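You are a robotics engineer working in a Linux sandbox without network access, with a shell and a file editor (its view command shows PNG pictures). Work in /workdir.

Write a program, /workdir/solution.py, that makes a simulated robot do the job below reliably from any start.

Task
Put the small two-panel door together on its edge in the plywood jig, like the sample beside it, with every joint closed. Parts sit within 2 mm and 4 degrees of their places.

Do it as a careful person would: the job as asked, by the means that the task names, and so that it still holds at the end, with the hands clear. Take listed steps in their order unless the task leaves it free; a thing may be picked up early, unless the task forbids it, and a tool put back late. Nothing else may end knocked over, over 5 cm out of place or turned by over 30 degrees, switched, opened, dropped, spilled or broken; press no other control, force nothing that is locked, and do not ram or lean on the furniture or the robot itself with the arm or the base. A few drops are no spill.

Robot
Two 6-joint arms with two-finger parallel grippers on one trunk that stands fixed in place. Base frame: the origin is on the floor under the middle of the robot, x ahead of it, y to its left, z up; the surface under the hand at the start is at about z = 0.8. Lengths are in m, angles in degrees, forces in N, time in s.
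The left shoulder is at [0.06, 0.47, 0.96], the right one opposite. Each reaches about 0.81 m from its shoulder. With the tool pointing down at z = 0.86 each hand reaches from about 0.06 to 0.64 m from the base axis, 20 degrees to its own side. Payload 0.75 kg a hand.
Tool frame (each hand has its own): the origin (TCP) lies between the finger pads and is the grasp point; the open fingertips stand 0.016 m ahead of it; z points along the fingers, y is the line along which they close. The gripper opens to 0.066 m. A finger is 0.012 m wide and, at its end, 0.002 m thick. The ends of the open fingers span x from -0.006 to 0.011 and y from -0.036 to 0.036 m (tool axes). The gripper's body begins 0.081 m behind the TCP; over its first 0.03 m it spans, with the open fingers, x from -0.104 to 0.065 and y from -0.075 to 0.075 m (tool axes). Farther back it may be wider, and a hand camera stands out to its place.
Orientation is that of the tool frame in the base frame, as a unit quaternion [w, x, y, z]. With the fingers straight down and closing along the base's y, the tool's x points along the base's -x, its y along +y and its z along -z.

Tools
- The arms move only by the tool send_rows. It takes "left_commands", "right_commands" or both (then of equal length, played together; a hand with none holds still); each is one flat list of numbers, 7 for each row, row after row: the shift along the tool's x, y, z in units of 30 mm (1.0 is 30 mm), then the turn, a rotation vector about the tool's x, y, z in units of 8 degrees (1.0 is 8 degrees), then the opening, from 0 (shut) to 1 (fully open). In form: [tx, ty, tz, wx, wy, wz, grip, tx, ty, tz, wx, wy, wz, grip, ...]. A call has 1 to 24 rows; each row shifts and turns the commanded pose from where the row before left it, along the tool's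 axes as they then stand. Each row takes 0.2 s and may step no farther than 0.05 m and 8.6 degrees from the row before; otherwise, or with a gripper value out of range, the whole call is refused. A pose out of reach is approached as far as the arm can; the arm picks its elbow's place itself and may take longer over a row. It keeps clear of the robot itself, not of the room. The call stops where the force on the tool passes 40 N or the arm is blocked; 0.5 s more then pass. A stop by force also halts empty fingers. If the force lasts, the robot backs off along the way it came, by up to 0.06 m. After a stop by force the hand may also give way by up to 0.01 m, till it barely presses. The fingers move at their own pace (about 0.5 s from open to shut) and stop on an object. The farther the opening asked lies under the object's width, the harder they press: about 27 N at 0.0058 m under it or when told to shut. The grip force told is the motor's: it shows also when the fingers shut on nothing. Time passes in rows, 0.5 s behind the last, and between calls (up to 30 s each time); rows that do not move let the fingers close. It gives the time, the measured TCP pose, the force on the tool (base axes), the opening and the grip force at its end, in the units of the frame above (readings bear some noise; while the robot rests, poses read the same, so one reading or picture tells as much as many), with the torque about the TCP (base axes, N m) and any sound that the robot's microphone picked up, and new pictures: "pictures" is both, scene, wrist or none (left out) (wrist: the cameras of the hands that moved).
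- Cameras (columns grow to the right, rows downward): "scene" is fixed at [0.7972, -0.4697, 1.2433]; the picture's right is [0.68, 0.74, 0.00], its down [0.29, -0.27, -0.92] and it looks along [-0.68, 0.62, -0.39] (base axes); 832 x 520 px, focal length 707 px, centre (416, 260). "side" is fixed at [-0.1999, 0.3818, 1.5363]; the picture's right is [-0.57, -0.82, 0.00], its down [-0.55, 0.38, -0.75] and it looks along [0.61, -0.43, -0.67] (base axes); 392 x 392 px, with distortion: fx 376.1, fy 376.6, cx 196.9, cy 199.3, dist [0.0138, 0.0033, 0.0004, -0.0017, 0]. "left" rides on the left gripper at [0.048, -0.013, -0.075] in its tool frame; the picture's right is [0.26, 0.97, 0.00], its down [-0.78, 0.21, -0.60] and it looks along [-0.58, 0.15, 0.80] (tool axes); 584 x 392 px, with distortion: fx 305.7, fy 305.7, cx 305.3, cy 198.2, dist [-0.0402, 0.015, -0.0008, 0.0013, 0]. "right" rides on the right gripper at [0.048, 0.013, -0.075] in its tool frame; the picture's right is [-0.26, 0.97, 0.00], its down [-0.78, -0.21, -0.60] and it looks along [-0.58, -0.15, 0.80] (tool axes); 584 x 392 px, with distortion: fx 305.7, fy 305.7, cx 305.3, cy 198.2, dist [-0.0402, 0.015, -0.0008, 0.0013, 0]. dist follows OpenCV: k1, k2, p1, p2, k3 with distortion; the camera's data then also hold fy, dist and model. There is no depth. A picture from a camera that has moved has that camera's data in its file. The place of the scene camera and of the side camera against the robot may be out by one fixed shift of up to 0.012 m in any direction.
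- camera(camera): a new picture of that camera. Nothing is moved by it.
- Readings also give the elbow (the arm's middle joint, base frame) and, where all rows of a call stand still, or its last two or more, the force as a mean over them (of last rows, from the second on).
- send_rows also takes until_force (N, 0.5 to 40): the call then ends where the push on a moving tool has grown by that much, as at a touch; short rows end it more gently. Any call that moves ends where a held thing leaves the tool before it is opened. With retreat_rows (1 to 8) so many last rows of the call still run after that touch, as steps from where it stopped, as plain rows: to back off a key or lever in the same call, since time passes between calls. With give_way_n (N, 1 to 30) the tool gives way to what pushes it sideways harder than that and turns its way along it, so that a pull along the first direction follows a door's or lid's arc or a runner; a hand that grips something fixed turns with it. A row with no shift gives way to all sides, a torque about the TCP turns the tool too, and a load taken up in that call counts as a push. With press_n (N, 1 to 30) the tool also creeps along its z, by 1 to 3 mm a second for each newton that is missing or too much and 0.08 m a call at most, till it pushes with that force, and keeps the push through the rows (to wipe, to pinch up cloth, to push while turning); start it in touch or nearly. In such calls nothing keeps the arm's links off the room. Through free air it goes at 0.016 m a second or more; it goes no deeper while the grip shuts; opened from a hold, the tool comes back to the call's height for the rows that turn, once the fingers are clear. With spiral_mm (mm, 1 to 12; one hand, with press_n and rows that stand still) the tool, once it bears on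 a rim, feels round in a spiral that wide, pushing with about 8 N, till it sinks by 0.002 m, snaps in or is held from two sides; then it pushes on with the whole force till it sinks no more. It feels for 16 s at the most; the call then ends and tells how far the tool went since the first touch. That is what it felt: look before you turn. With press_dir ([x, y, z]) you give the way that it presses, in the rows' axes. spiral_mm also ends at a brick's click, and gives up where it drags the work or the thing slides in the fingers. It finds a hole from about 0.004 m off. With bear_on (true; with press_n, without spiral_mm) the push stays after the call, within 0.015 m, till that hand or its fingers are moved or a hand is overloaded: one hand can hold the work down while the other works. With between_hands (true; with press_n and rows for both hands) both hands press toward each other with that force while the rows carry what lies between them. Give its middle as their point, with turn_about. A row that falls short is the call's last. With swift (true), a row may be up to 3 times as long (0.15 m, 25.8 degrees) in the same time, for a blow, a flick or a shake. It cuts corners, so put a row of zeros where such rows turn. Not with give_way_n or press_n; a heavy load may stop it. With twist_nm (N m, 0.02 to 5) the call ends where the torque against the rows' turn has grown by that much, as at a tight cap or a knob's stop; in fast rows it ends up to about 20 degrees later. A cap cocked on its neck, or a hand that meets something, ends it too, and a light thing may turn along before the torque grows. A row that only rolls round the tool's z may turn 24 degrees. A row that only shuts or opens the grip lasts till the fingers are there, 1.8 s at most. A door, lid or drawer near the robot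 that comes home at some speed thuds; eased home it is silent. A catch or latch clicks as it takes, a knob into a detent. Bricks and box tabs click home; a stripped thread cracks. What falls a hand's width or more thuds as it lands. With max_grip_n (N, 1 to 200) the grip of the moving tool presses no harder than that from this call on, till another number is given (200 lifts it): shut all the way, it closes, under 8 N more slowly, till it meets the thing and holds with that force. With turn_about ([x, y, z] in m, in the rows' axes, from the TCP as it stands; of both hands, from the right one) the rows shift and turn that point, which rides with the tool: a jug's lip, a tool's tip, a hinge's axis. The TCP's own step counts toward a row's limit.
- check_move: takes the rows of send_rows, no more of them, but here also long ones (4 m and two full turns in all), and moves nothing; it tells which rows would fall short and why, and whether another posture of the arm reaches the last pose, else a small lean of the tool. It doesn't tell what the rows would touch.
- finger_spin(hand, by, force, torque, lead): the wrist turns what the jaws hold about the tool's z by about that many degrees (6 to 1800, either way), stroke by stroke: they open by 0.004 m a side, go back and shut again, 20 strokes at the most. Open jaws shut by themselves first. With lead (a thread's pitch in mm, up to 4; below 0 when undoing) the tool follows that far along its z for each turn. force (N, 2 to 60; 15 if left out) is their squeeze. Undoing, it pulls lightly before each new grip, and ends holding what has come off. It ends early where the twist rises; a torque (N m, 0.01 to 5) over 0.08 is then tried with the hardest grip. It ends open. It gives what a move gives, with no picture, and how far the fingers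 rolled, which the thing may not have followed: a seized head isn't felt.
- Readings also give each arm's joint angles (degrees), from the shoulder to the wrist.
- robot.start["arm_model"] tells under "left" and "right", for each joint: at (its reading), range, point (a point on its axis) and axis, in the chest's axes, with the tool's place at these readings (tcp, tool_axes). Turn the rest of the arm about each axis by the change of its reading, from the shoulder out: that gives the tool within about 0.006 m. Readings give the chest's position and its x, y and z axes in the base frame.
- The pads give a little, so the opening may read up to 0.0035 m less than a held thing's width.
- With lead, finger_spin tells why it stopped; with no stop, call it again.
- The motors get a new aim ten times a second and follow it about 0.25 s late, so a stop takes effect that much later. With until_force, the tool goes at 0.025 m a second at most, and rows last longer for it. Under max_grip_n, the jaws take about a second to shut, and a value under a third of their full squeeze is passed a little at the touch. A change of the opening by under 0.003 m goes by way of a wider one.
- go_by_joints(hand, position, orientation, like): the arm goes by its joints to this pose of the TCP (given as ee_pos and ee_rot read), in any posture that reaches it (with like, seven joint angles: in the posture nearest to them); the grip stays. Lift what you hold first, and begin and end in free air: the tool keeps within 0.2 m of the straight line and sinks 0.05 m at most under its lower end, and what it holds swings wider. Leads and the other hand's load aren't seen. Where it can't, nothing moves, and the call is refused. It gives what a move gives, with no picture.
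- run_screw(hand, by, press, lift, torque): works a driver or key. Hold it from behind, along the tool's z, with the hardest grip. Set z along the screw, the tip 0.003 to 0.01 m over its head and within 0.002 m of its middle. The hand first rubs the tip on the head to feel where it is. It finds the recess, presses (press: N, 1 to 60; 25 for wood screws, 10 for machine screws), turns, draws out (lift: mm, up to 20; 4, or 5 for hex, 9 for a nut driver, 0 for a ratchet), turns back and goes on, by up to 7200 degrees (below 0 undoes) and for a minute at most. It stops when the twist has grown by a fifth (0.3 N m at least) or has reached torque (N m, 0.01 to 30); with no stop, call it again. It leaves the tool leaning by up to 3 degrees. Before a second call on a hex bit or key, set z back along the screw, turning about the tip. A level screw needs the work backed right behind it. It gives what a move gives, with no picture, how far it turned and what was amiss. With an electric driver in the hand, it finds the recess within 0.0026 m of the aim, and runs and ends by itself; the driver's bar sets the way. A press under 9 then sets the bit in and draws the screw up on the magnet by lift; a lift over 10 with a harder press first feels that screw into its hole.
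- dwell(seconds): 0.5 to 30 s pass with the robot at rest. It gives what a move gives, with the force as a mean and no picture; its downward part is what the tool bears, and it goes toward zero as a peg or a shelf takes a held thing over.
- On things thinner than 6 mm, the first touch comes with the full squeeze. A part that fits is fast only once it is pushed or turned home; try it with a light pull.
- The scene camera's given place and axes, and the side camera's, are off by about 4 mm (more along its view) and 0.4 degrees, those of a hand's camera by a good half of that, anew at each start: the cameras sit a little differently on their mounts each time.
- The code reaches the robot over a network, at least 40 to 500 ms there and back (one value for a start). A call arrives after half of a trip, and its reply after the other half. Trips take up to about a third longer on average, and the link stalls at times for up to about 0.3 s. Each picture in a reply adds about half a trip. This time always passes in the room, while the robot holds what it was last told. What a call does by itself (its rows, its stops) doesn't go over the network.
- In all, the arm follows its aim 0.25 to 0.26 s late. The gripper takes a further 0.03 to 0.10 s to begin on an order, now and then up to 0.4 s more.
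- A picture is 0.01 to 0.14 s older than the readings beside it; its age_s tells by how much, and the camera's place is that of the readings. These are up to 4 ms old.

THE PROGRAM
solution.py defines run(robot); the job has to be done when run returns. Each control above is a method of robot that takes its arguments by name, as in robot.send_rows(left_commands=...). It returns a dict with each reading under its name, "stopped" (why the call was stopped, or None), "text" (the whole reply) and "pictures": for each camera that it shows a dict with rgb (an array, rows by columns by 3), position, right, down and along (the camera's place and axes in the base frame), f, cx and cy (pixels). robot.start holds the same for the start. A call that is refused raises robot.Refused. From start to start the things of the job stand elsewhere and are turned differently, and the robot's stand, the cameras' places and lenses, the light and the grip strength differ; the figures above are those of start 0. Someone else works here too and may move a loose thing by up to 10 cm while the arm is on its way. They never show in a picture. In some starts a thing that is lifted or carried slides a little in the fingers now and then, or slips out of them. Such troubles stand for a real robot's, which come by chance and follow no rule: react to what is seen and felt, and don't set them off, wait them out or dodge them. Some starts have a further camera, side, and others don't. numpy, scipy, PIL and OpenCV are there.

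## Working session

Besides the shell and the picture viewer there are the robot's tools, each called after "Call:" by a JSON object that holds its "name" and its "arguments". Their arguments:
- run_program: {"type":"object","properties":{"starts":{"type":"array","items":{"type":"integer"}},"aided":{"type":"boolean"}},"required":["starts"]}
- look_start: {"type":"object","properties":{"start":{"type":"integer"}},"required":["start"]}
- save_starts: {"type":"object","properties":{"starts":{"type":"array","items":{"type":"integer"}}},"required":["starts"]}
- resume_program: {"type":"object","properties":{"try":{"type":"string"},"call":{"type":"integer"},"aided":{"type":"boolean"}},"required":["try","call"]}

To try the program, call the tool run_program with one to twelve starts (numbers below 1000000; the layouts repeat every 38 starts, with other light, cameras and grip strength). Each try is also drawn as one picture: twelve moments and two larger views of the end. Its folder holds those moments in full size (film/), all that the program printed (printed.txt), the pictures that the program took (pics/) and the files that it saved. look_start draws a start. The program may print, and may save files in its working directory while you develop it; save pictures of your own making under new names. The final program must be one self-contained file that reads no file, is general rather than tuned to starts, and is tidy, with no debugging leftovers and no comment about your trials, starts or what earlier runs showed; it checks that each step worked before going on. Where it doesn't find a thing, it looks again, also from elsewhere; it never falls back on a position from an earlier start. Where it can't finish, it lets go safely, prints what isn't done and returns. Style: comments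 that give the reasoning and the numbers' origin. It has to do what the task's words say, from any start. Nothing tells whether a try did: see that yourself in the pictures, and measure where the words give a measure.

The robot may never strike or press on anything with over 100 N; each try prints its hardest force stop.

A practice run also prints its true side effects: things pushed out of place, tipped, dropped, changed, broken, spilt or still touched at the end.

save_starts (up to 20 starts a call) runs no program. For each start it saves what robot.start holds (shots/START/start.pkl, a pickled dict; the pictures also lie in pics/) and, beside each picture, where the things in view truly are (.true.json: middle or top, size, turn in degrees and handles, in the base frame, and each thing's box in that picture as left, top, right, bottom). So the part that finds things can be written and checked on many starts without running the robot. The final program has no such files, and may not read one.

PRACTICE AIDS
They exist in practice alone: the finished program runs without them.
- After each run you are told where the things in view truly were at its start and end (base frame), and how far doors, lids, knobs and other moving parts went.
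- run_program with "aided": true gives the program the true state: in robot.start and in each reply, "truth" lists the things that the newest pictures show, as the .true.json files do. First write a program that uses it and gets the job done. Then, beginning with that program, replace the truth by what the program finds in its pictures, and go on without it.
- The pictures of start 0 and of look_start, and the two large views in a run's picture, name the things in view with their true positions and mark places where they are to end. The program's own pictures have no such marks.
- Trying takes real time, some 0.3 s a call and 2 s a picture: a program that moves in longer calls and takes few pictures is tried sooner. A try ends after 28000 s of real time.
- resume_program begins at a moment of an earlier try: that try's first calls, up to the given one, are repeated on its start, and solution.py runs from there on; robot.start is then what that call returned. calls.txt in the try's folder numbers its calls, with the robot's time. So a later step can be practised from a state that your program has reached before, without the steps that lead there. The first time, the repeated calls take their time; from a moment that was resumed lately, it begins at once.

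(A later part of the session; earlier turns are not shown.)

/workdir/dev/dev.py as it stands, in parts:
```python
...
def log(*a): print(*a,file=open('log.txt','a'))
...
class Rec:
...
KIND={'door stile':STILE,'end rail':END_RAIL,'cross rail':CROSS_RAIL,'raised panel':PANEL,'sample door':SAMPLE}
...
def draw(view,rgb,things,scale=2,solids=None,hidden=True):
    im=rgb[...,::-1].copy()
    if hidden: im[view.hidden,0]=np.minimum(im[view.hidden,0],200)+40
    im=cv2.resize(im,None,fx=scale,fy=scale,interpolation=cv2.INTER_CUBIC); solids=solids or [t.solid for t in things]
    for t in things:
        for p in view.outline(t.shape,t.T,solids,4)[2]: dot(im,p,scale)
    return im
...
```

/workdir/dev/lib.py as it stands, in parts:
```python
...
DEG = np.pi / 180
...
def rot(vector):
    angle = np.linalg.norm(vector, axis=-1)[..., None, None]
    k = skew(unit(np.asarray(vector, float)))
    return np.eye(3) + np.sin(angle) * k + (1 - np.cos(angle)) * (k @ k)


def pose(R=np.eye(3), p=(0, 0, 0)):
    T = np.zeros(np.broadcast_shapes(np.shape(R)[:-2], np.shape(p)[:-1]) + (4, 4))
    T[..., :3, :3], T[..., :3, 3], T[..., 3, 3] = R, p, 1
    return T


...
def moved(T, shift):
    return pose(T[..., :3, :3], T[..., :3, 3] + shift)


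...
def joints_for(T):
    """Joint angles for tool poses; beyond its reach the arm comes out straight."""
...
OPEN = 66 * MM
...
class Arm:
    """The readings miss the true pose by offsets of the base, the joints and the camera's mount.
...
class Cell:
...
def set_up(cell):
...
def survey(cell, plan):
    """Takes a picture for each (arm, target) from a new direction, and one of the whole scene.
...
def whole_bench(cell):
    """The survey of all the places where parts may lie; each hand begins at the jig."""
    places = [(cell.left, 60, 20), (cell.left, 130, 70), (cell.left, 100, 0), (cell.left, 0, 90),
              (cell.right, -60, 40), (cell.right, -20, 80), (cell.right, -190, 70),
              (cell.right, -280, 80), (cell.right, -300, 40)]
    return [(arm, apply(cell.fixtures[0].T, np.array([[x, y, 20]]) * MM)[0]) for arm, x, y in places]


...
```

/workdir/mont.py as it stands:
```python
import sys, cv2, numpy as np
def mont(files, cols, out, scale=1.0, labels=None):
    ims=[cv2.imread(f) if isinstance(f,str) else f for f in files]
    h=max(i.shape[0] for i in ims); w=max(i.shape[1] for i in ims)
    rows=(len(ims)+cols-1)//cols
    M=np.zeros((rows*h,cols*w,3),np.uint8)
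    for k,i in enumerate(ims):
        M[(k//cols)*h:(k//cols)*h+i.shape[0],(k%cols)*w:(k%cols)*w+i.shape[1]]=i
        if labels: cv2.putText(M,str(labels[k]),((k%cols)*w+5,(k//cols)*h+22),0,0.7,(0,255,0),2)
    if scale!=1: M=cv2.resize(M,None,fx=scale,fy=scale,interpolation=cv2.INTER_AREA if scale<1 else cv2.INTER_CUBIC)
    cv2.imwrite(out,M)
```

```bash
cd /workdir && cat > dev/stub.py <<'E'
"""Kinematic stand-in for smoke tests: python stub.py START"""
import sys,os; sys.path.insert(0,'/workdir'); from dev import *
class Stub:
    Refused=RuntimeError
    def __init__(s,n):
        s.start=pickle.load(open(f'/workdir/shots/{n}/start.pkl','rb')); s.o=dict(s.start); s.n=0; s.t=0
    def camera(s,camera): return s.o
    def send_rows(s,pictures=None,**kw):
        s.n+=1; s.o=dict(s.o,stopped=None,text=''); s.t+=1+.2*max(len(v)//7 for v in kw.values())
        s.o['pictures']={h:s.start['pictures'][h] for h in ('left','right') if pictures and h+'_commands' in kw}|({'scene':s.start['pictures']['scene']} if pictures=='both' else {})
        for h,y in(('left',.47),('right',-.47)):
            T=pose(Rotation.from_quat(np.roll(s.o[h+'_ee_rot'],-1)).as_matrix(),s.o[h+'_ee_pos'])
            for r in np.reshape(kw.get(h+'_commands',[]),(-1,7)):
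                assert np.linalg.norm(r[:3])*30<=50 and np.linalg.norm(r[3:6])*8<=8.6,r
                T=T@pose(rot(r[3:6]*8*DEG),r[:3]*.03); s.o[h+'_finger_gap']=r[6]*OPEN
            s.o[h+'_ee_pos']=T[:3,3]; s.o[h+'_ee_rot']=np.roll(Rotation.from_matrix(T[:3,:3]).as_quat(),1)
            s.o[h+'_joint angles']=np.insert(joints_for(moved(T,[-.06,-y,-.96]))/DEG*([-1,1,1,-1,1,-1] if y>0 else 1),2,0)
        return s.o
if __name__=='__main__':
    os.makedirs('/tmp/stub',exist_ok=True); os.chdir('/tmp/stub'); import solution; r=Stub(sys.argv[1]); solution.run(r); print('calls',r.n,'t',r.t)
E
cat > solution.py <<'E'
import sys; sys.path.insert(0,'/workdir/dev')
from dev import *
def run(robot):
    robot=Rec(robot,420); t0=time.process_time()
    _v=Cell.view
    def view(s,name,picture):
        v=_v(s,name,picture); v.rgb=picture['rgb']; v.name=name; return v
    Cell.view=view
    _f=Arm.follow
    def follow(a,path,*k,**kw):
        o=_f(a,path,*k,**kw); log(a.side,o.get('t'),'q',path[-1]/DEG,'err',(a.q-path[-1])/DEG); return o
    Arm.follow=follow
    c=Cell(robot); set_up(c); V=survey(c,whole_bench(c))
    log('shares',[round(getattr(v,'share',0),2) for v in V],'cpu',time.process_time()-t0)
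    for a in c.arms: log('trim',a.trim[:6]*U,a.trim[6:12]/DEG,a.trim[12:]); a.robot=None
    c.robot=None; c.spare=[next(c.spare) for _ in range(16)]
    for v in V: v.__dict__.pop('to_edge',None)
    pickle.dump((c,V,robot.start.get('truth'),[o.get('truth') for _,_,o in robot.calls]),open('survey.pkl','wb'))
E
cd dev; rm -f /tmp/stub/log.txt; time timeout 100 python stub.py 12; cut -c1-200 /tmp/stub/log.txt; ls -la /tmp/stub; df -h /workdir | tail -1
```

```text
right 0.0 q [-10. -25.  95.   0. 100.   0.] err [ 1.07  0.05 -0.31 -0.88  0.01  0.75]
left 0.0 q [ -36.68   44.26   33.36  -32.81   97.62 -113.75] err [-0.12 -0.84  0.32  0.31 -0.23  0.06]
left 0.0 q [ -70.28   14.2    72.51   10.02   81.28 -131.66] err [ 0.32  0.06 -0.25 -0.47  0.02  0.29]
left 0.0 q [ -32.96  -11.58  122.09  -44.01   30.33 -123.91] err [-0.15  0.25 -0.24  0.54 -0.18 -0.43]
left 0.0 q [-69.29   0.73  97.37   4.91  68.25  -2.03] err [ 0.12  0.03 -0.07 -0.15 -0.05  0.13]
left 0.0 q [ 10. -25.  95.  -0. 100.  -0.] err [-0.7   0.04 -0.08  0.5  -0.02 -0.54]
right 0.0 q [ 32.4   24.71  65.32  18.78 103.92 -32.38] err [-0.24 -0.92  0.84  0.02 -0.33 -0.27]
right 0.0 q [ 84.1   -0.65 108.29 -39.51  72.72 -29.41] err [-0.19 -0.34 -0.    0.14 -0.21 -0.11]
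right 0.0 q [ 22.61 -24.44 121.77  12.73  78.08 -39.9 ] err [-0.07  0.1  -0.1  -0.03  0.02 -0.05]
right 0.0 q [ -9.09  10.76  91.76  39.35 107.42  51.26] err [-0.01 -0.15 -0.05 -0.06  0.06 -0.03]
right 0.0 q [  5.82  29.52  56.8   29.27 112.77 101.59] err [-0.   -0.3   0.13 -0.05 -0.04 -0.09]
right 0.0 q [-10. -25.  95.   0. 100.   0.] err [ 0.14  0.13 -0.09 -0.19 -0.06  0.11]
total 3136
drwxr-xr-x 2 agent agent    4096 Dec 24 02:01 .
drwxrwxrwt 5 root  root     4096 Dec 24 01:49 ..
-rw-r--r-- 1 agent agent 3198893 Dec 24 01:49 cal.pkl
-rw-r--r-- 1 agent agent    1153 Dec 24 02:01 log.txt
/dev/vda        252G  2.1G   80G   3% /Traceback (most recent call last):
  File "/workdir/dev/stub.py", line 20, in <module>
    os.makedirs('/tmp/stub',exist_ok=True); os.chdir('/tmp/stub'); import solution; r=Stub(sys.argv[1]); solution.run(r); print('calls',r.n,'t',r.t)
                                                                                                         ~~~~~~~~~~~~^^^
  File "/workdir/solution.py", line 13, in run
    c=Cell(robot); set_up(c); V=survey(c,whole_bench(c))
                                ~~~~~~^^^^^^^^^^^^^^^^^^
  File "/workdir/dev/lib.py", line 989, in survey
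    return views + [cell.view("scene", cell.robot.camera(camera="scene")["pictures"]["scene"])]
                                       ~~~~~~~~~~~~~~~~~~~~~~~~~~~~~~~~~~~~~~~~~~~~~^^^^^^^^^
KeyError: 'scene'

real	0m2.791s
user	0m5.130s
sys	0m0.124s
```

```bash
cd /workdir/dev && sed -i 's/def camera(s,camera): return s.o/def camera(s,camera): return s.start/' stub.py && time timeout 100 python stub.py 12
```

```text
calls 13 t 55.20000000000001
real	0m2.925s
user	0m5.242s
sys	0m0.196s
```

Call:
{"name": "run_program", "arguments": {"starts": [0,1,2,3,4,5,7,9,11,21,22,37], "aided": true}}

```text
start 0: the program ran to its end; ended at 55 s after 15 calls; force stops 0; side effects: none; picture: runs/015_start0/film.png
truly, at the start (base frame, m): door stile middle [0.381, 0.051, 0.817], turned -97.0 degrees; end rail middle [0.516, 0.12, 0.809], turned -13.0 degrees; end rail middle [0.314, -0.11, 0.809], turned 86.0 degrees; cross rail middle [0.471, -0.096, 0.869], turned -145.0 degrees; raised panel middle [0.332, 0.32, 0.861], turned -90.0 degrees; raised panel middle [0.388, 0.32, 0.861], turned -90.0 degrees; door stile middle [0.297, 0.103, 0.817], turned -88.0 degrees; sample door middle [0.495, 0.37, 0.897], turned -90.0 degrees
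truly, at the end (base frame, m): door stile middle [0.381, 0.051, 0.817], turned -97.0 degrees; end rail middle [0.516, 0.12, 0.809], turned -13.0 degrees; end rail middle [0.314, -0.11, 0.809], turned 86.0 degrees; cross rail middle [0.471, -0.096, 0.869], turned -145.0 degrees; raised panel middle [0.332, 0.32, 0.861], turned -90.0 degrees; raised panel middle [0.388, 0.32, 0.861], turned -90.0 degrees; door stile middle [0.297, 0.103, 0.817], turned -88.0 degrees; sample door middle [0.495, 0.37, 0.897], turned -90.0 degrees; new maple spindle middle [0.42, -0.755, 0.851], turned -90.0 degrees

start 1: the program ran to its end; ended at 53 s after 14 calls; force stops 0; side effects: none; picture: runs/015_start1/film.png
truly, at the start (base frame, m): door stile middle [0.383, -0.073, 0.817], turned -90.0 degrees; end rail middle [0.379, -0.434, 0.809], turned -51.0 degrees; end rail middle [0.471, -0.253, 0.809], turned 106.0 degrees; cross rail middle [0.379, -0.437, 0.827], turned -166.0 degrees; raised panel middle [0.332, 0.17, 0.861], turned -90.0 degrees; raised panel middle [0.388, 0.17, 0.861], turned -90.0 degrees; door stile middle [0.313, -0.05, 0.817], turned -93.0 degrees; sample door middle [0.495, 0.22, 0.897], turned -90.0 degrees
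truly, at the end (base frame, m): door stile middle [0.383, -0.073, 0.817], turned -90.0 degrees; end rail middle [0.379, -0.434, 0.809], turned -51.0 degrees; end rail middle [0.471, -0.253, 0.809], turned 106.0 degrees; cross rail middle [0.379, -0.437, 0.827], turned -166.0 degrees; raised panel middle [0.332, 0.17, 0.861], turned -90.0 degrees; raised panel middle [0.388, 0.17, 0.861], turned -90.0 degrees; door stile middle [0.313, -0.05, 0.817], turned -93.0 degrees; sample door middle [0.495, 0.22, 0.897], turned -90.0 degrees

start 2: the program ran to its end; ended at 54 s after 15 calls; force stops 0; side effects: none; picture: runs/015_start2/film.png
truly, at the start (base frame, m): door stile middle [0.334, -0.155, 0.817], turned -100.0 degrees; end rail middle [0.337, -0.506, 0.809], turned 84.0 degrees; end rail middle [0.434, -0.157, 0.837], turned 94.0 degrees; cross rail middle [0.351, -0.44, 0.809], turned 94.0 degrees; raised panel middle [0.282, 0.12, 0.861], turned -90.0 degrees; raised panel middle [0.338, 0.12, 0.861], turned -90.0 degrees; door stile middle [0.236, -0.174, 0.817], turned -91.0 degrees; sample door middle [0.445, 0.17, 0.897], turned -90.0 degrees; paper-wrapped board middle [0.702, -0.038, 0.815], turned -90.0 degrees; small pigeonhole drawer middle [0.75, -0.01, 0.857], turned -178.0 degrees
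truly, at the end (base frame, m): door stile middle [0.334, -0.155, 0.817], turned -100.0 degrees; end rail middle [0.337, -0.506, 0.809], turned 84.0 degrees; end rail middle [0.434, -0.157, 0.837], turned 94.0 degrees; cross rail middle [0.351, -0.44, 0.809], turned 94.0 degrees; raised panel middle [0.282, 0.12, 0.861], turned -90.0 degrees; raised panel middle [0.338, 0.12, 0.861], turned -90.0 degrees; door stile middle [0.236, -0.174, 0.817], turned -91.0 degrees; dyed maple slat middle [0.559, -0.645, 0.828], turned -90.0 degrees

start 3: the program ran to its end; ended at 50 s after 14 calls; force stops 0; side effects: none; picture: runs/015_start3/film.png
truly, at the start (base frame, m): door stile middle [0.321, -0.102, 0.817], turned -93.0 degrees; end rail middle [0.482, -0.307, 0.819], turned -163.0 degrees; end rail middle [0.242, -0.402, 0.809], turned 60.0 degrees; cross rail middle [0.424, -0.387, 0.809], turned 79.0 degrees; raised panel middle [0.282, 0.17, 0.861], turned -90.0 degrees; raised panel middle [0.338, 0.17, 0.861], turned -90.0 degrees; door stile middle [0.27, -0.042, 0.817], turned -95.0 degrees; sample door middle [0.445, 0.22, 0.897], turned -90.0 degrees; dyed maple slat middle [0.56, -0.595, 0.828], turned -89.0 degrees; paper-wrapped board middle [0.702, 0.012, 0.815], turned -90.0 degrees; small pigeonhole drawer middle [0.75, 0.04, 0.857], turned -178.0 degrees
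truly, at the end (base frame, m): door stile middle [0.321, -0.102, 0.817], turned -93.0 degrees; end rail middle [0.482, -0.307, 0.819], turned -163.0 degrees; end rail middle [0.242, -0.402, 0.809], turned 60.0 degrees; cross rail middle [0.424, -0.387, 0.809], turned 79.0 degrees; raised panel middle [0.282, 0.17, 0.861], turned -90.0 degrees; raised panel middle [0.338, 0.17, 0.861], turned -90.0 degrees; door stile middle [0.27, -0.042, 0.817], turned -95.0 degrees; sample door middle [0.445, 0.22, 0.897], turned -90.0 degrees; dyed maple slat middle [0.56, -0.595, 0.828], turned -89.0 degrees

start 4: the program ran to its end; ended at 53 s after 15 calls; force stops 0; side effects: none; picture: runs/015_start4/film.png
truly, at the start (base frame, m): door stile middle [0.316, -0.062, 0.817], turned 86.0 degrees; end rail middle [0.501, -0.333, 0.835], turned 90.0 degrees; end rail middle [0.358, -0.256, 0.809], turned -83.0 degrees; cross rail middle [0.251, -0.332, 0.809], turned 0.0 degrees; raised panel middle [0.282, 0.17, 0.861], turned -90.0 degrees; raised panel middle [0.338, 0.17, 0.861], turned -90.0 degrees; door stile middle [0.248, -0.091, 0.817], turned -83.0 degrees; sample door middle [0.445, 0.22, 0.897], turned -90.0 degrees
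truly, at the end (base frame, m): door stile middle [0.316, -0.062, 0.817], turned 86.0 degrees; end rail middle [0.501, -0.333, 0.835], turned 90.0 degrees; end rail middle [0.358, -0.256, 0.809], turned -83.0 degrees; cross rail middle [0.251, -0.332, 0.809], turned 0.0 degrees; raised panel middle [0.282, 0.17, 0.861], turned -90.0 degrees; raised panel middle [0.338, 0.17, 0.861], turned -90.0 degrees; door stile middle [0.248, -0.091, 0.817], turned -83.0 degrees; sample door middle [0.445, 0.22, 0.897], turned -90.0 degrees; dyed maple slat middle [0.559, -0.595, 0.828], turned -90.0 degrees

start 5: the program ran to its end; ended at 54 s after 14 calls; force stops 0; side effects: none; picture: runs/015_start5/film.png
truly, at the start (base frame, m): door stile middle [0.317, 0.05, 0.818], turned -90.0 degrees; end rail middle [0.311, 0.059, 0.858], turned 91.0 degrees; end rail middle [0.322, -0.329, 0.809], turned 28.0 degrees; cross rail middle [0.414, -0.285, 0.809], turned 77.0 degrees; raised panel middle [0.282, 0.27, 0.861], turned -90.0 degrees; raised panel middle [0.338, 0.27, 0.861], turned -90.0 degrees; door stile middle [0.248, -0.056, 0.817], turned -93.0 degrees; sample door middle [0.445, 0.32, 0.897], turned -90.0 degrees; paper-wrapped board middle [0.702, 0.112, 0.815], turned -90.0 degrees; small pigeonhole drawer middle [0.74, -0.101, 0.857], turned -1.0 degrees
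truly, at the end (base frame, m): door stile middle [0.317, 0.05, 0.818], turned -90.0 degrees; end rail middle [0.311, 0.059, 0.858], turned 91.0 degrees; end rail middle [0.322, -0.329, 0.809], turned 28.0 degrees; cross rail middle [0.414, -0.285, 0.809], turned 77.0 degrees; raised panel middle [0.282, 0.27, 0.861], turned -90.0 degrees; raised panel middle [0.338, 0.27, 0.861], turned -90.0 degrees; door stile middle [0.248, -0.056, 0.817], turned -93.0 degrees; sample door middle [0.445, 0.32, 0.897], turned -90.0 degrees; dyed maple slat middle [0.56, -0.495, 0.828], turned -89.0 degrees; new maple spindle middle [0.37, -0.805, 0.851], turned -90.0 degrees

start 7: the program ran to its end; ended at 57 s after 15 calls; force stops 0; side effects: none; picture: runs/015_start7/film.png
truly, at the start (base frame, m): door stile middle [0.311, -0.053, 0.817], turned -94.0 degrees; end rail middle [0.39, -0.357, 0.809], turned -65.0 degrees; end rail middle [0.438, -0.219, 0.825], turned -116.0 degrees; cross rail middle [0.302, -0.318, 0.809], turned 95.0 degrees; raised panel middle [0.282, 0.22, 0.861], turned -90.0 degrees; raised panel middle [0.338, 0.22, 0.861], turned -90.0 degrees; door stile middle [0.254, -0.01, 0.817], turned -87.0 degrees; sample door middle [0.445, 0.27, 0.897], turned -90.0 degrees
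truly, at the end (base frame, m): door stile middle [0.311, -0.053, 0.817], turned -94.0 degrees; end rail middle [0.39, -0.357, 0.809], turned -65.0 degrees; end rail middle [0.438, -0.219, 0.825], turned -116.0 degrees; cross rail middle [0.302, -0.318, 0.809], turned 95.0 degrees; raised panel middle [0.282, 0.22, 0.861], turned -90.0 degrees; raised panel middle [0.338, 0.22, 0.861], turned -90.0 degrees; door stile middle [0.254, -0.01, 0.817], turned -87.0 degrees; sample door middle [0.445, 0.27, 0.897], turned -90.0 degrees; dyed maple slat middle [0.559, -0.545, 0.828], turned -90.0 degrees

start 9: the program ran to its end; ended at 53 s after 14 calls; force stops 0; side effects: none; picture: runs/015_start9/film.png
truly, at the start (base frame, m): door stile middle [0.334, -0.065, 0.817], turned -89.0 degrees; end rail middle [0.471, -0.285, 0.809], turned 9.0 degrees; end rail middle [0.316, -0.352, 0.809], turned -106.0 degrees; cross rail middle [0.389, -0.21, 0.827], turned 83.0 degrees; raised panel middle [0.282, 0.22, 0.861], turned -90.0 degrees; raised panel middle [0.338, 0.22, 0.861], turned -90.0 degrees; door stile middle [0.243, -0.075, 0.817], turned -92.0 degrees; sample door middle [0.445, 0.27, 0.897], turned -90.0 degrees; dyed maple slat middle [0.559, -0.545, 0.828], turned -90.0 degrees; small pigeonhole drawer middle [0.74, -0.152, 0.857], turned -1.0 degrees
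truly, at the end (base frame, m): door stile middle [0.334, -0.065, 0.817], turned -89.0 degrees; end rail middle [0.471, -0.285, 0.809], turned 9.0 degrees; end rail middle [0.316, -0.352, 0.809], turned -106.0 degrees; cross rail middle [0.389, -0.21, 0.827], turned 83.0 degrees; raised panel middle [0.282, 0.22, 0.861], turned -90.0 degrees; raised panel middle [0.338, 0.22, 0.861], turned -90.0 degrees; door stile middle [0.243, -0.075, 0.817], turned -92.0 degrees; sample door middle [0.445, 0.27, 0.897], turned -90.0 degrees; dyed maple slat middle [0.559, -0.545, 0.828], turned -90.0 degrees

start 11: the program ran to its end; ended at 49 s after 13 calls; force stops 0; side effects: none; picture: runs/015_start11/film.png
truly, at the start (base frame, m): door stile middle [0.432, 0.056, 0.817], turned 86.0 degrees; end rail middle [0.563, 0.051, 0.809], turned -4.0 degrees; end rail middle [0.396, -0.285, 0.809], turned -60.0 degrees; cross rail middle [0.327, -0.114, 0.817], turned 37.0 degrees; raised panel middle [0.382, 0.32, 0.861], turned -90.0 degrees; raised panel middle [0.438, 0.32, 0.861], turned -90.0 degrees; door stile middle [0.347, 0.11, 0.817], turned -98.0 degrees; sample door middle [0.545, 0.37, 0.897], turned -90.0 degrees
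truly, at the end (base frame, m): door stile middle [0.432, 0.056, 0.817], turned 86.0 degrees; end rail middle [0.563, 0.051, 0.809], turned -4.0 degrees; end rail middle [0.396, -0.285, 0.809], turned -60.0 degrees; cross rail middle [0.327, -0.114, 0.817], turned 37.0 degrees; raised panel middle [0.382, 0.32, 0.861], turned -90.0 degrees; raised panel middle [0.438, 0.32, 0.861], turned -90.0 degrees; door stile middle [0.347, 0.11, 0.817], turned -98.0 degrees; sample door middle [0.545, 0.37, 0.897], turned -90.0 degrees; new maple spindle middle [0.47, -0.755, 0.851], turned -90.0 degrees

start 21: the program ran to its end; ended at 55 s after 14 calls; force stops 0; side effects: none; picture: runs/015_start21/film.png
truly, at the start (base frame, m): door stile middle [0.373, 0.103, 0.817], turned -99.0 degrees; end rail middle [0.509, -0.021, 0.809], turned 1.0 degrees; end rail middle [0.372, -0.265, 0.809], turned -124.0 degrees; cross rail middle [0.429, -0.067, 0.837], turned -126.0 degrees; raised panel middle [0.332, 0.32, 0.861], turned -90.0 degrees; raised panel middle [0.388, 0.32, 0.861], turned -90.0 degrees; door stile middle [0.3, 0.067, 0.817], turned -97.0 degrees; sample door middle [0.495, 0.37, 0.897], turned -90.0 degrees; paper-wrapped board middle [0.752, 0.162, 0.815], turned -90.0 degrees
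truly, at the end (base frame, m): door stile middle [0.373, 0.103, 0.817], turned -99.0 degrees; end rail middle [0.509, -0.021, 0.809], turned 1.0 degrees; end rail middle [0.372, -0.265, 0.809], turned -124.0 degrees; cross rail middle [0.429, -0.067, 0.837], turned -126.0 degrees; raised panel middle [0.332, 0.32, 0.861], turned -90.0 degrees; raised panel middle [0.388, 0.32, 0.861], turned -90.0 degrees; door stile middle [0.3, 0.067, 0.817], turned -97.0 degrees; sample door middle [0.495, 0.37, 0.897], turned -90.0 degrees; new maple spindle middle [0.42, -0.755, 0.851], turned -90.0 degrees

start 22: the program ran to its end; ended at 52 s after 15 calls; force stops 0; side effects: none; picture: runs/015_start22/film.png
truly, at the start (base frame, m): door stile middle [0.368, -0.105, 0.817], turned -92.0 degrees; end rail middle [0.433, -0.216, 0.837], turned -165.0 degrees; end rail middle [0.446, -0.414, 0.809], turned -75.0 degrees; cross rail middle [0.515, -0.231, 0.809], turned 176.0 degrees; raised panel middle [0.332, 0.17, 0.861], turned -90.0 degrees; raised panel middle [0.388, 0.17, 0.861], turned -90.0 degrees; door stile middle [0.3, -0.074, 0.817], turned -88.0 degrees; sample door middle [0.495, 0.22, 0.897], turned -90.0 degrees; paper-wrapped board middle [0.752, 0.012, 0.815], turned -90.0 degrees
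truly, at the end (base frame, m): door stile middle [0.368, -0.105, 0.817], turned -92.0 degrees; end rail middle [0.433, -0.216, 0.837], turned -165.0 degrees; end rail middle [0.446, -0.414, 0.809], turned -75.0 degrees; cross rail middle [0.515, -0.231, 0.809], turned 176.0 degrees; raised panel middle [0.332, 0.17, 0.861], turned -90.0 degrees; raised panel middle [0.388, 0.17, 0.861], turned -90.0 degrees; door stile middle [0.3, -0.074, 0.817], turned -88.0 degrees; sample door middle [0.495, 0.22, 0.897], turned -90.0 degrees

start 37: the program ran to its end; ended at 49 s after 14 calls; force stops 0; side effects: none; picture: runs/015_start37/film.png
truly, at the start (base frame, m): door stile middle [0.437, -0.139, 0.817], turned -82.0 degrees; end rail middle [0.448, -0.452, 0.809], turned -117.0 degrees; end rail middle [0.479, -0.327, 0.83], turned -148.0 degrees; cross rail middle [0.35, -0.377, 0.869], turned 37.0 degrees; raised panel middle [0.382, 0.12, 0.861], turned -90.0 degrees; raised panel middle [0.438, 0.12, 0.861], turned -90.0 degrees; door stile middle [0.361, -0.111, 0.817], turned -102.0 degrees; sample door middle [0.545, 0.17, 0.897], turned -90.0 degrees
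truly, at the end (base frame, m): door stile middle [0.437, -0.139, 0.817], turned -82.0 degrees; end rail middle [0.448, -0.452, 0.809], turned -117.0 degrees; end rail middle [0.479, -0.327, 0.83], turned -148.0 degrees; cross rail middle [0.35, -0.377, 0.869], turned 37.0 degrees; raised panel middle [0.382, 0.12, 0.861], turned -90.0 degrees; raised panel middle [0.438, 0.12, 0.861], turned -90.0 degrees; door stile middle [0.361, -0.111, 0.817], turned -102.0 degrees
```

```bash
cd /workdir; for d in runs/015_*; do echo $d $(grep shares $d/log.txt | sed 's/np.float64//g'); done; cut -c1-200 runs/015_start0/log.txt | sed 's/np.float64//g'
```

```text
runs/015_start0 shares [(0.88), (0.86), (0.98), (0.9), (0.93), (0.91), (0.95), (0.96), (0.88), 0] cpu 2.656601427
runs/015_start1 shares [(0.95), (0.88), (0.86), (0.78), (0.95), (0.89), (0.95), (0.92), (0.92), 0] cpu 2.3325366780000003
runs/015_start11 shares [(0.93), (0.88), (0.87), (0.9), (0.98), (0.95), (0.9), (0.95), (0.93), 0] cpu 2.337013978
runs/015_start2 shares [(0.88), (0.73), (0.87), (0.83), (0.85), (0.89), (0.94), (0.93), (0.99), 0] cpu 2.312289813
runs/015_start21 shares [(0.9), (0.82), (0.94), (0.85), (0.84), (0.91), (0.76), (0.85), (0.78), 0] cpu 2.372042658
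runs/015_start22 shares [(0.91), (0.89), (0.79), (0.88), (0.86), (0.86), (0.88), (0.78), (0.89), 0] cpu 2.3436972349999996
runs/015_start3 shares [(0.94), (0.89), (0.92), (0.9), (0.9), (0.89), (0.95), (0.98), (0.92), 0] cpu 2.252329623
runs/015_start37 shares [(0.96), (0.76), (0.89), (0.74), (0.84), (0.95), (0.92), (0.74), (0.91), 0] cpu 2.295555798
runs/015_start4 shares [(0.95), (0.84), (0.9), (0.88), (0.93), (0.94), (0.91), (0.93), (0.98), 0] cpu 2.303312548
runs/015_start5 shares [(0.96), (0.86), (0.89), (0.92), (0.91), (0.97), (1.0), (0.92), (0.9), 0] cpu 2.4799324389999997
runs/015_start7 shares [(0.86), (0.85), (0.9), (0.87), (0.96), (0.98), (0.94), (0.97), (0.94), 0] cpu 2.396042726
runs/015_start9 shares [(0.95), (0.86), (0.93), (0.9), (0.96), (0.9), (0.94), (0.91), (0.95), 0] cpu 2.3303707449999997
right 5.6 q [-10. -25.  95.   0. 100.   0.] err [-0.37  0.04 -0.02  0.33  0.07 -0.21]
left 8.6 q [-43.34  38.03  38.92  -7.23 115.78 -20.75] err [ 0.01 -0.42 -0.44  0.02  0.3   0.05]
left 11.8 q [-19.53  13.66  74.8  -15.73 109.24  39.23] err [-0.04  0.15 -0.03 -0.07 -0.27 -0.23]
left 16.4 q [-37.18  40.61  34.36   9.51 106.52 130.66] err [-0.02  0.47 -0.37  0.08  0.38  0.14]
left 20.2 q [-78.94  46.    44.93  43.5  112.68  73.7 ] err [-0.04  0.53 -0.12  0.09  0.21  0.1 ]
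left 26.9 q [ 10. -25.  95.  -0. 100.  -0.] err [ 0.23 -0.13  0.28 -0.17 -0.31  0.19]
right 32.2 q [ 54.27  23.96  65.05  -8.71  83.8  -57.2 ] err [ 0.2   0.15 -0.17 -0.2  -0.02  0.11]
right 36.1 q [  67.31   18.42   74.67  -25.55   63.16 -121.21] err [ 0.1  -0.04 -0.15 -0.05  0.07 -0.1 ]
right 39.9 q [  35.43  -24.68  131.78    5.64   30.83 -149.22] err [ 0.28  0.06  0.06 -0.74 -0.4   0.81]
right 43.9 q [ 93.69  -4.33 119.35 -57.44  88.45 -73.46] err [ 0.   -0.19  0.45 -0.05 -0.14 -0.03]
right 47.7 q [  35.47   16.56   69.28  -11.08   88.81 -148.3 ] err [-0.21  0.15  0.12  0.37 -0.01 -0.19]
right 55.0 q [-10. -25.  95.   0. 100.   0.] err [-0.09  0.11  0.1   0.21 -0.01 -0.09]
shares [(0.88), (0.86), (0.98), (0.9), (0.93), (0.91), (0.95), (0.96), (0.88), 0] cpu 2.656601427
trim [-0.31  0.04 -1.82  0.17  0.45 -0.03] [-0.   -0.04 -0.07  0.07 -0.07 -0.05] [ 0.   -0.   -0.1  -0.01  0.02  0.   -0.03  0.13  0.06 -0.02 -0.03  0.07]
trim [-0.01 -0.06 -2.38 -0.13  0.24  0.15] [ 0.03 -0.14 -0.19 -0.08  0.18  0.12] [ 0.   -0.04 -0.14 -0.01  0.04  0.   -0.13  0.05  0.23  0.01 -0.18 -0.04]
```

```bash
cd /workdir/dev && cat > sv.py <<'E'
from dev import *
import glob
def load(n):
    f=sorted(glob.glob(f'/workdir/runs/*_start{n}/survey.pkl'))[-1]
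    c,V,t0,ts=pickle.load(open(f,'rb')); c.spare=itertools.cycle(c.spare)
    truth={}
    for tl in [t0]+ts:
        for t in tl or []:
            if t['name'] in KIND and t['name']!='sample door': truth[(t['name'],tuple(np.round(t['centre'],2)))]=t
    out=[]
    for t in truth.values():
        if not any(o['name']==t['name'] and np.linalg.norm(np.subtract(o['centre'],t['centre']))<.004 for o in out): out.append(t)
    return c,V,out
if __name__=='__main__':
    c,V,T=load(sys.argv[1]); mont([draw(v,v.rgb,c.fixtures,1,hidden=False) for v in V[:9]],3,'/workdir/v/a.jpg',0.9)
E
python sv.py 2
```

```text
(no output)
```

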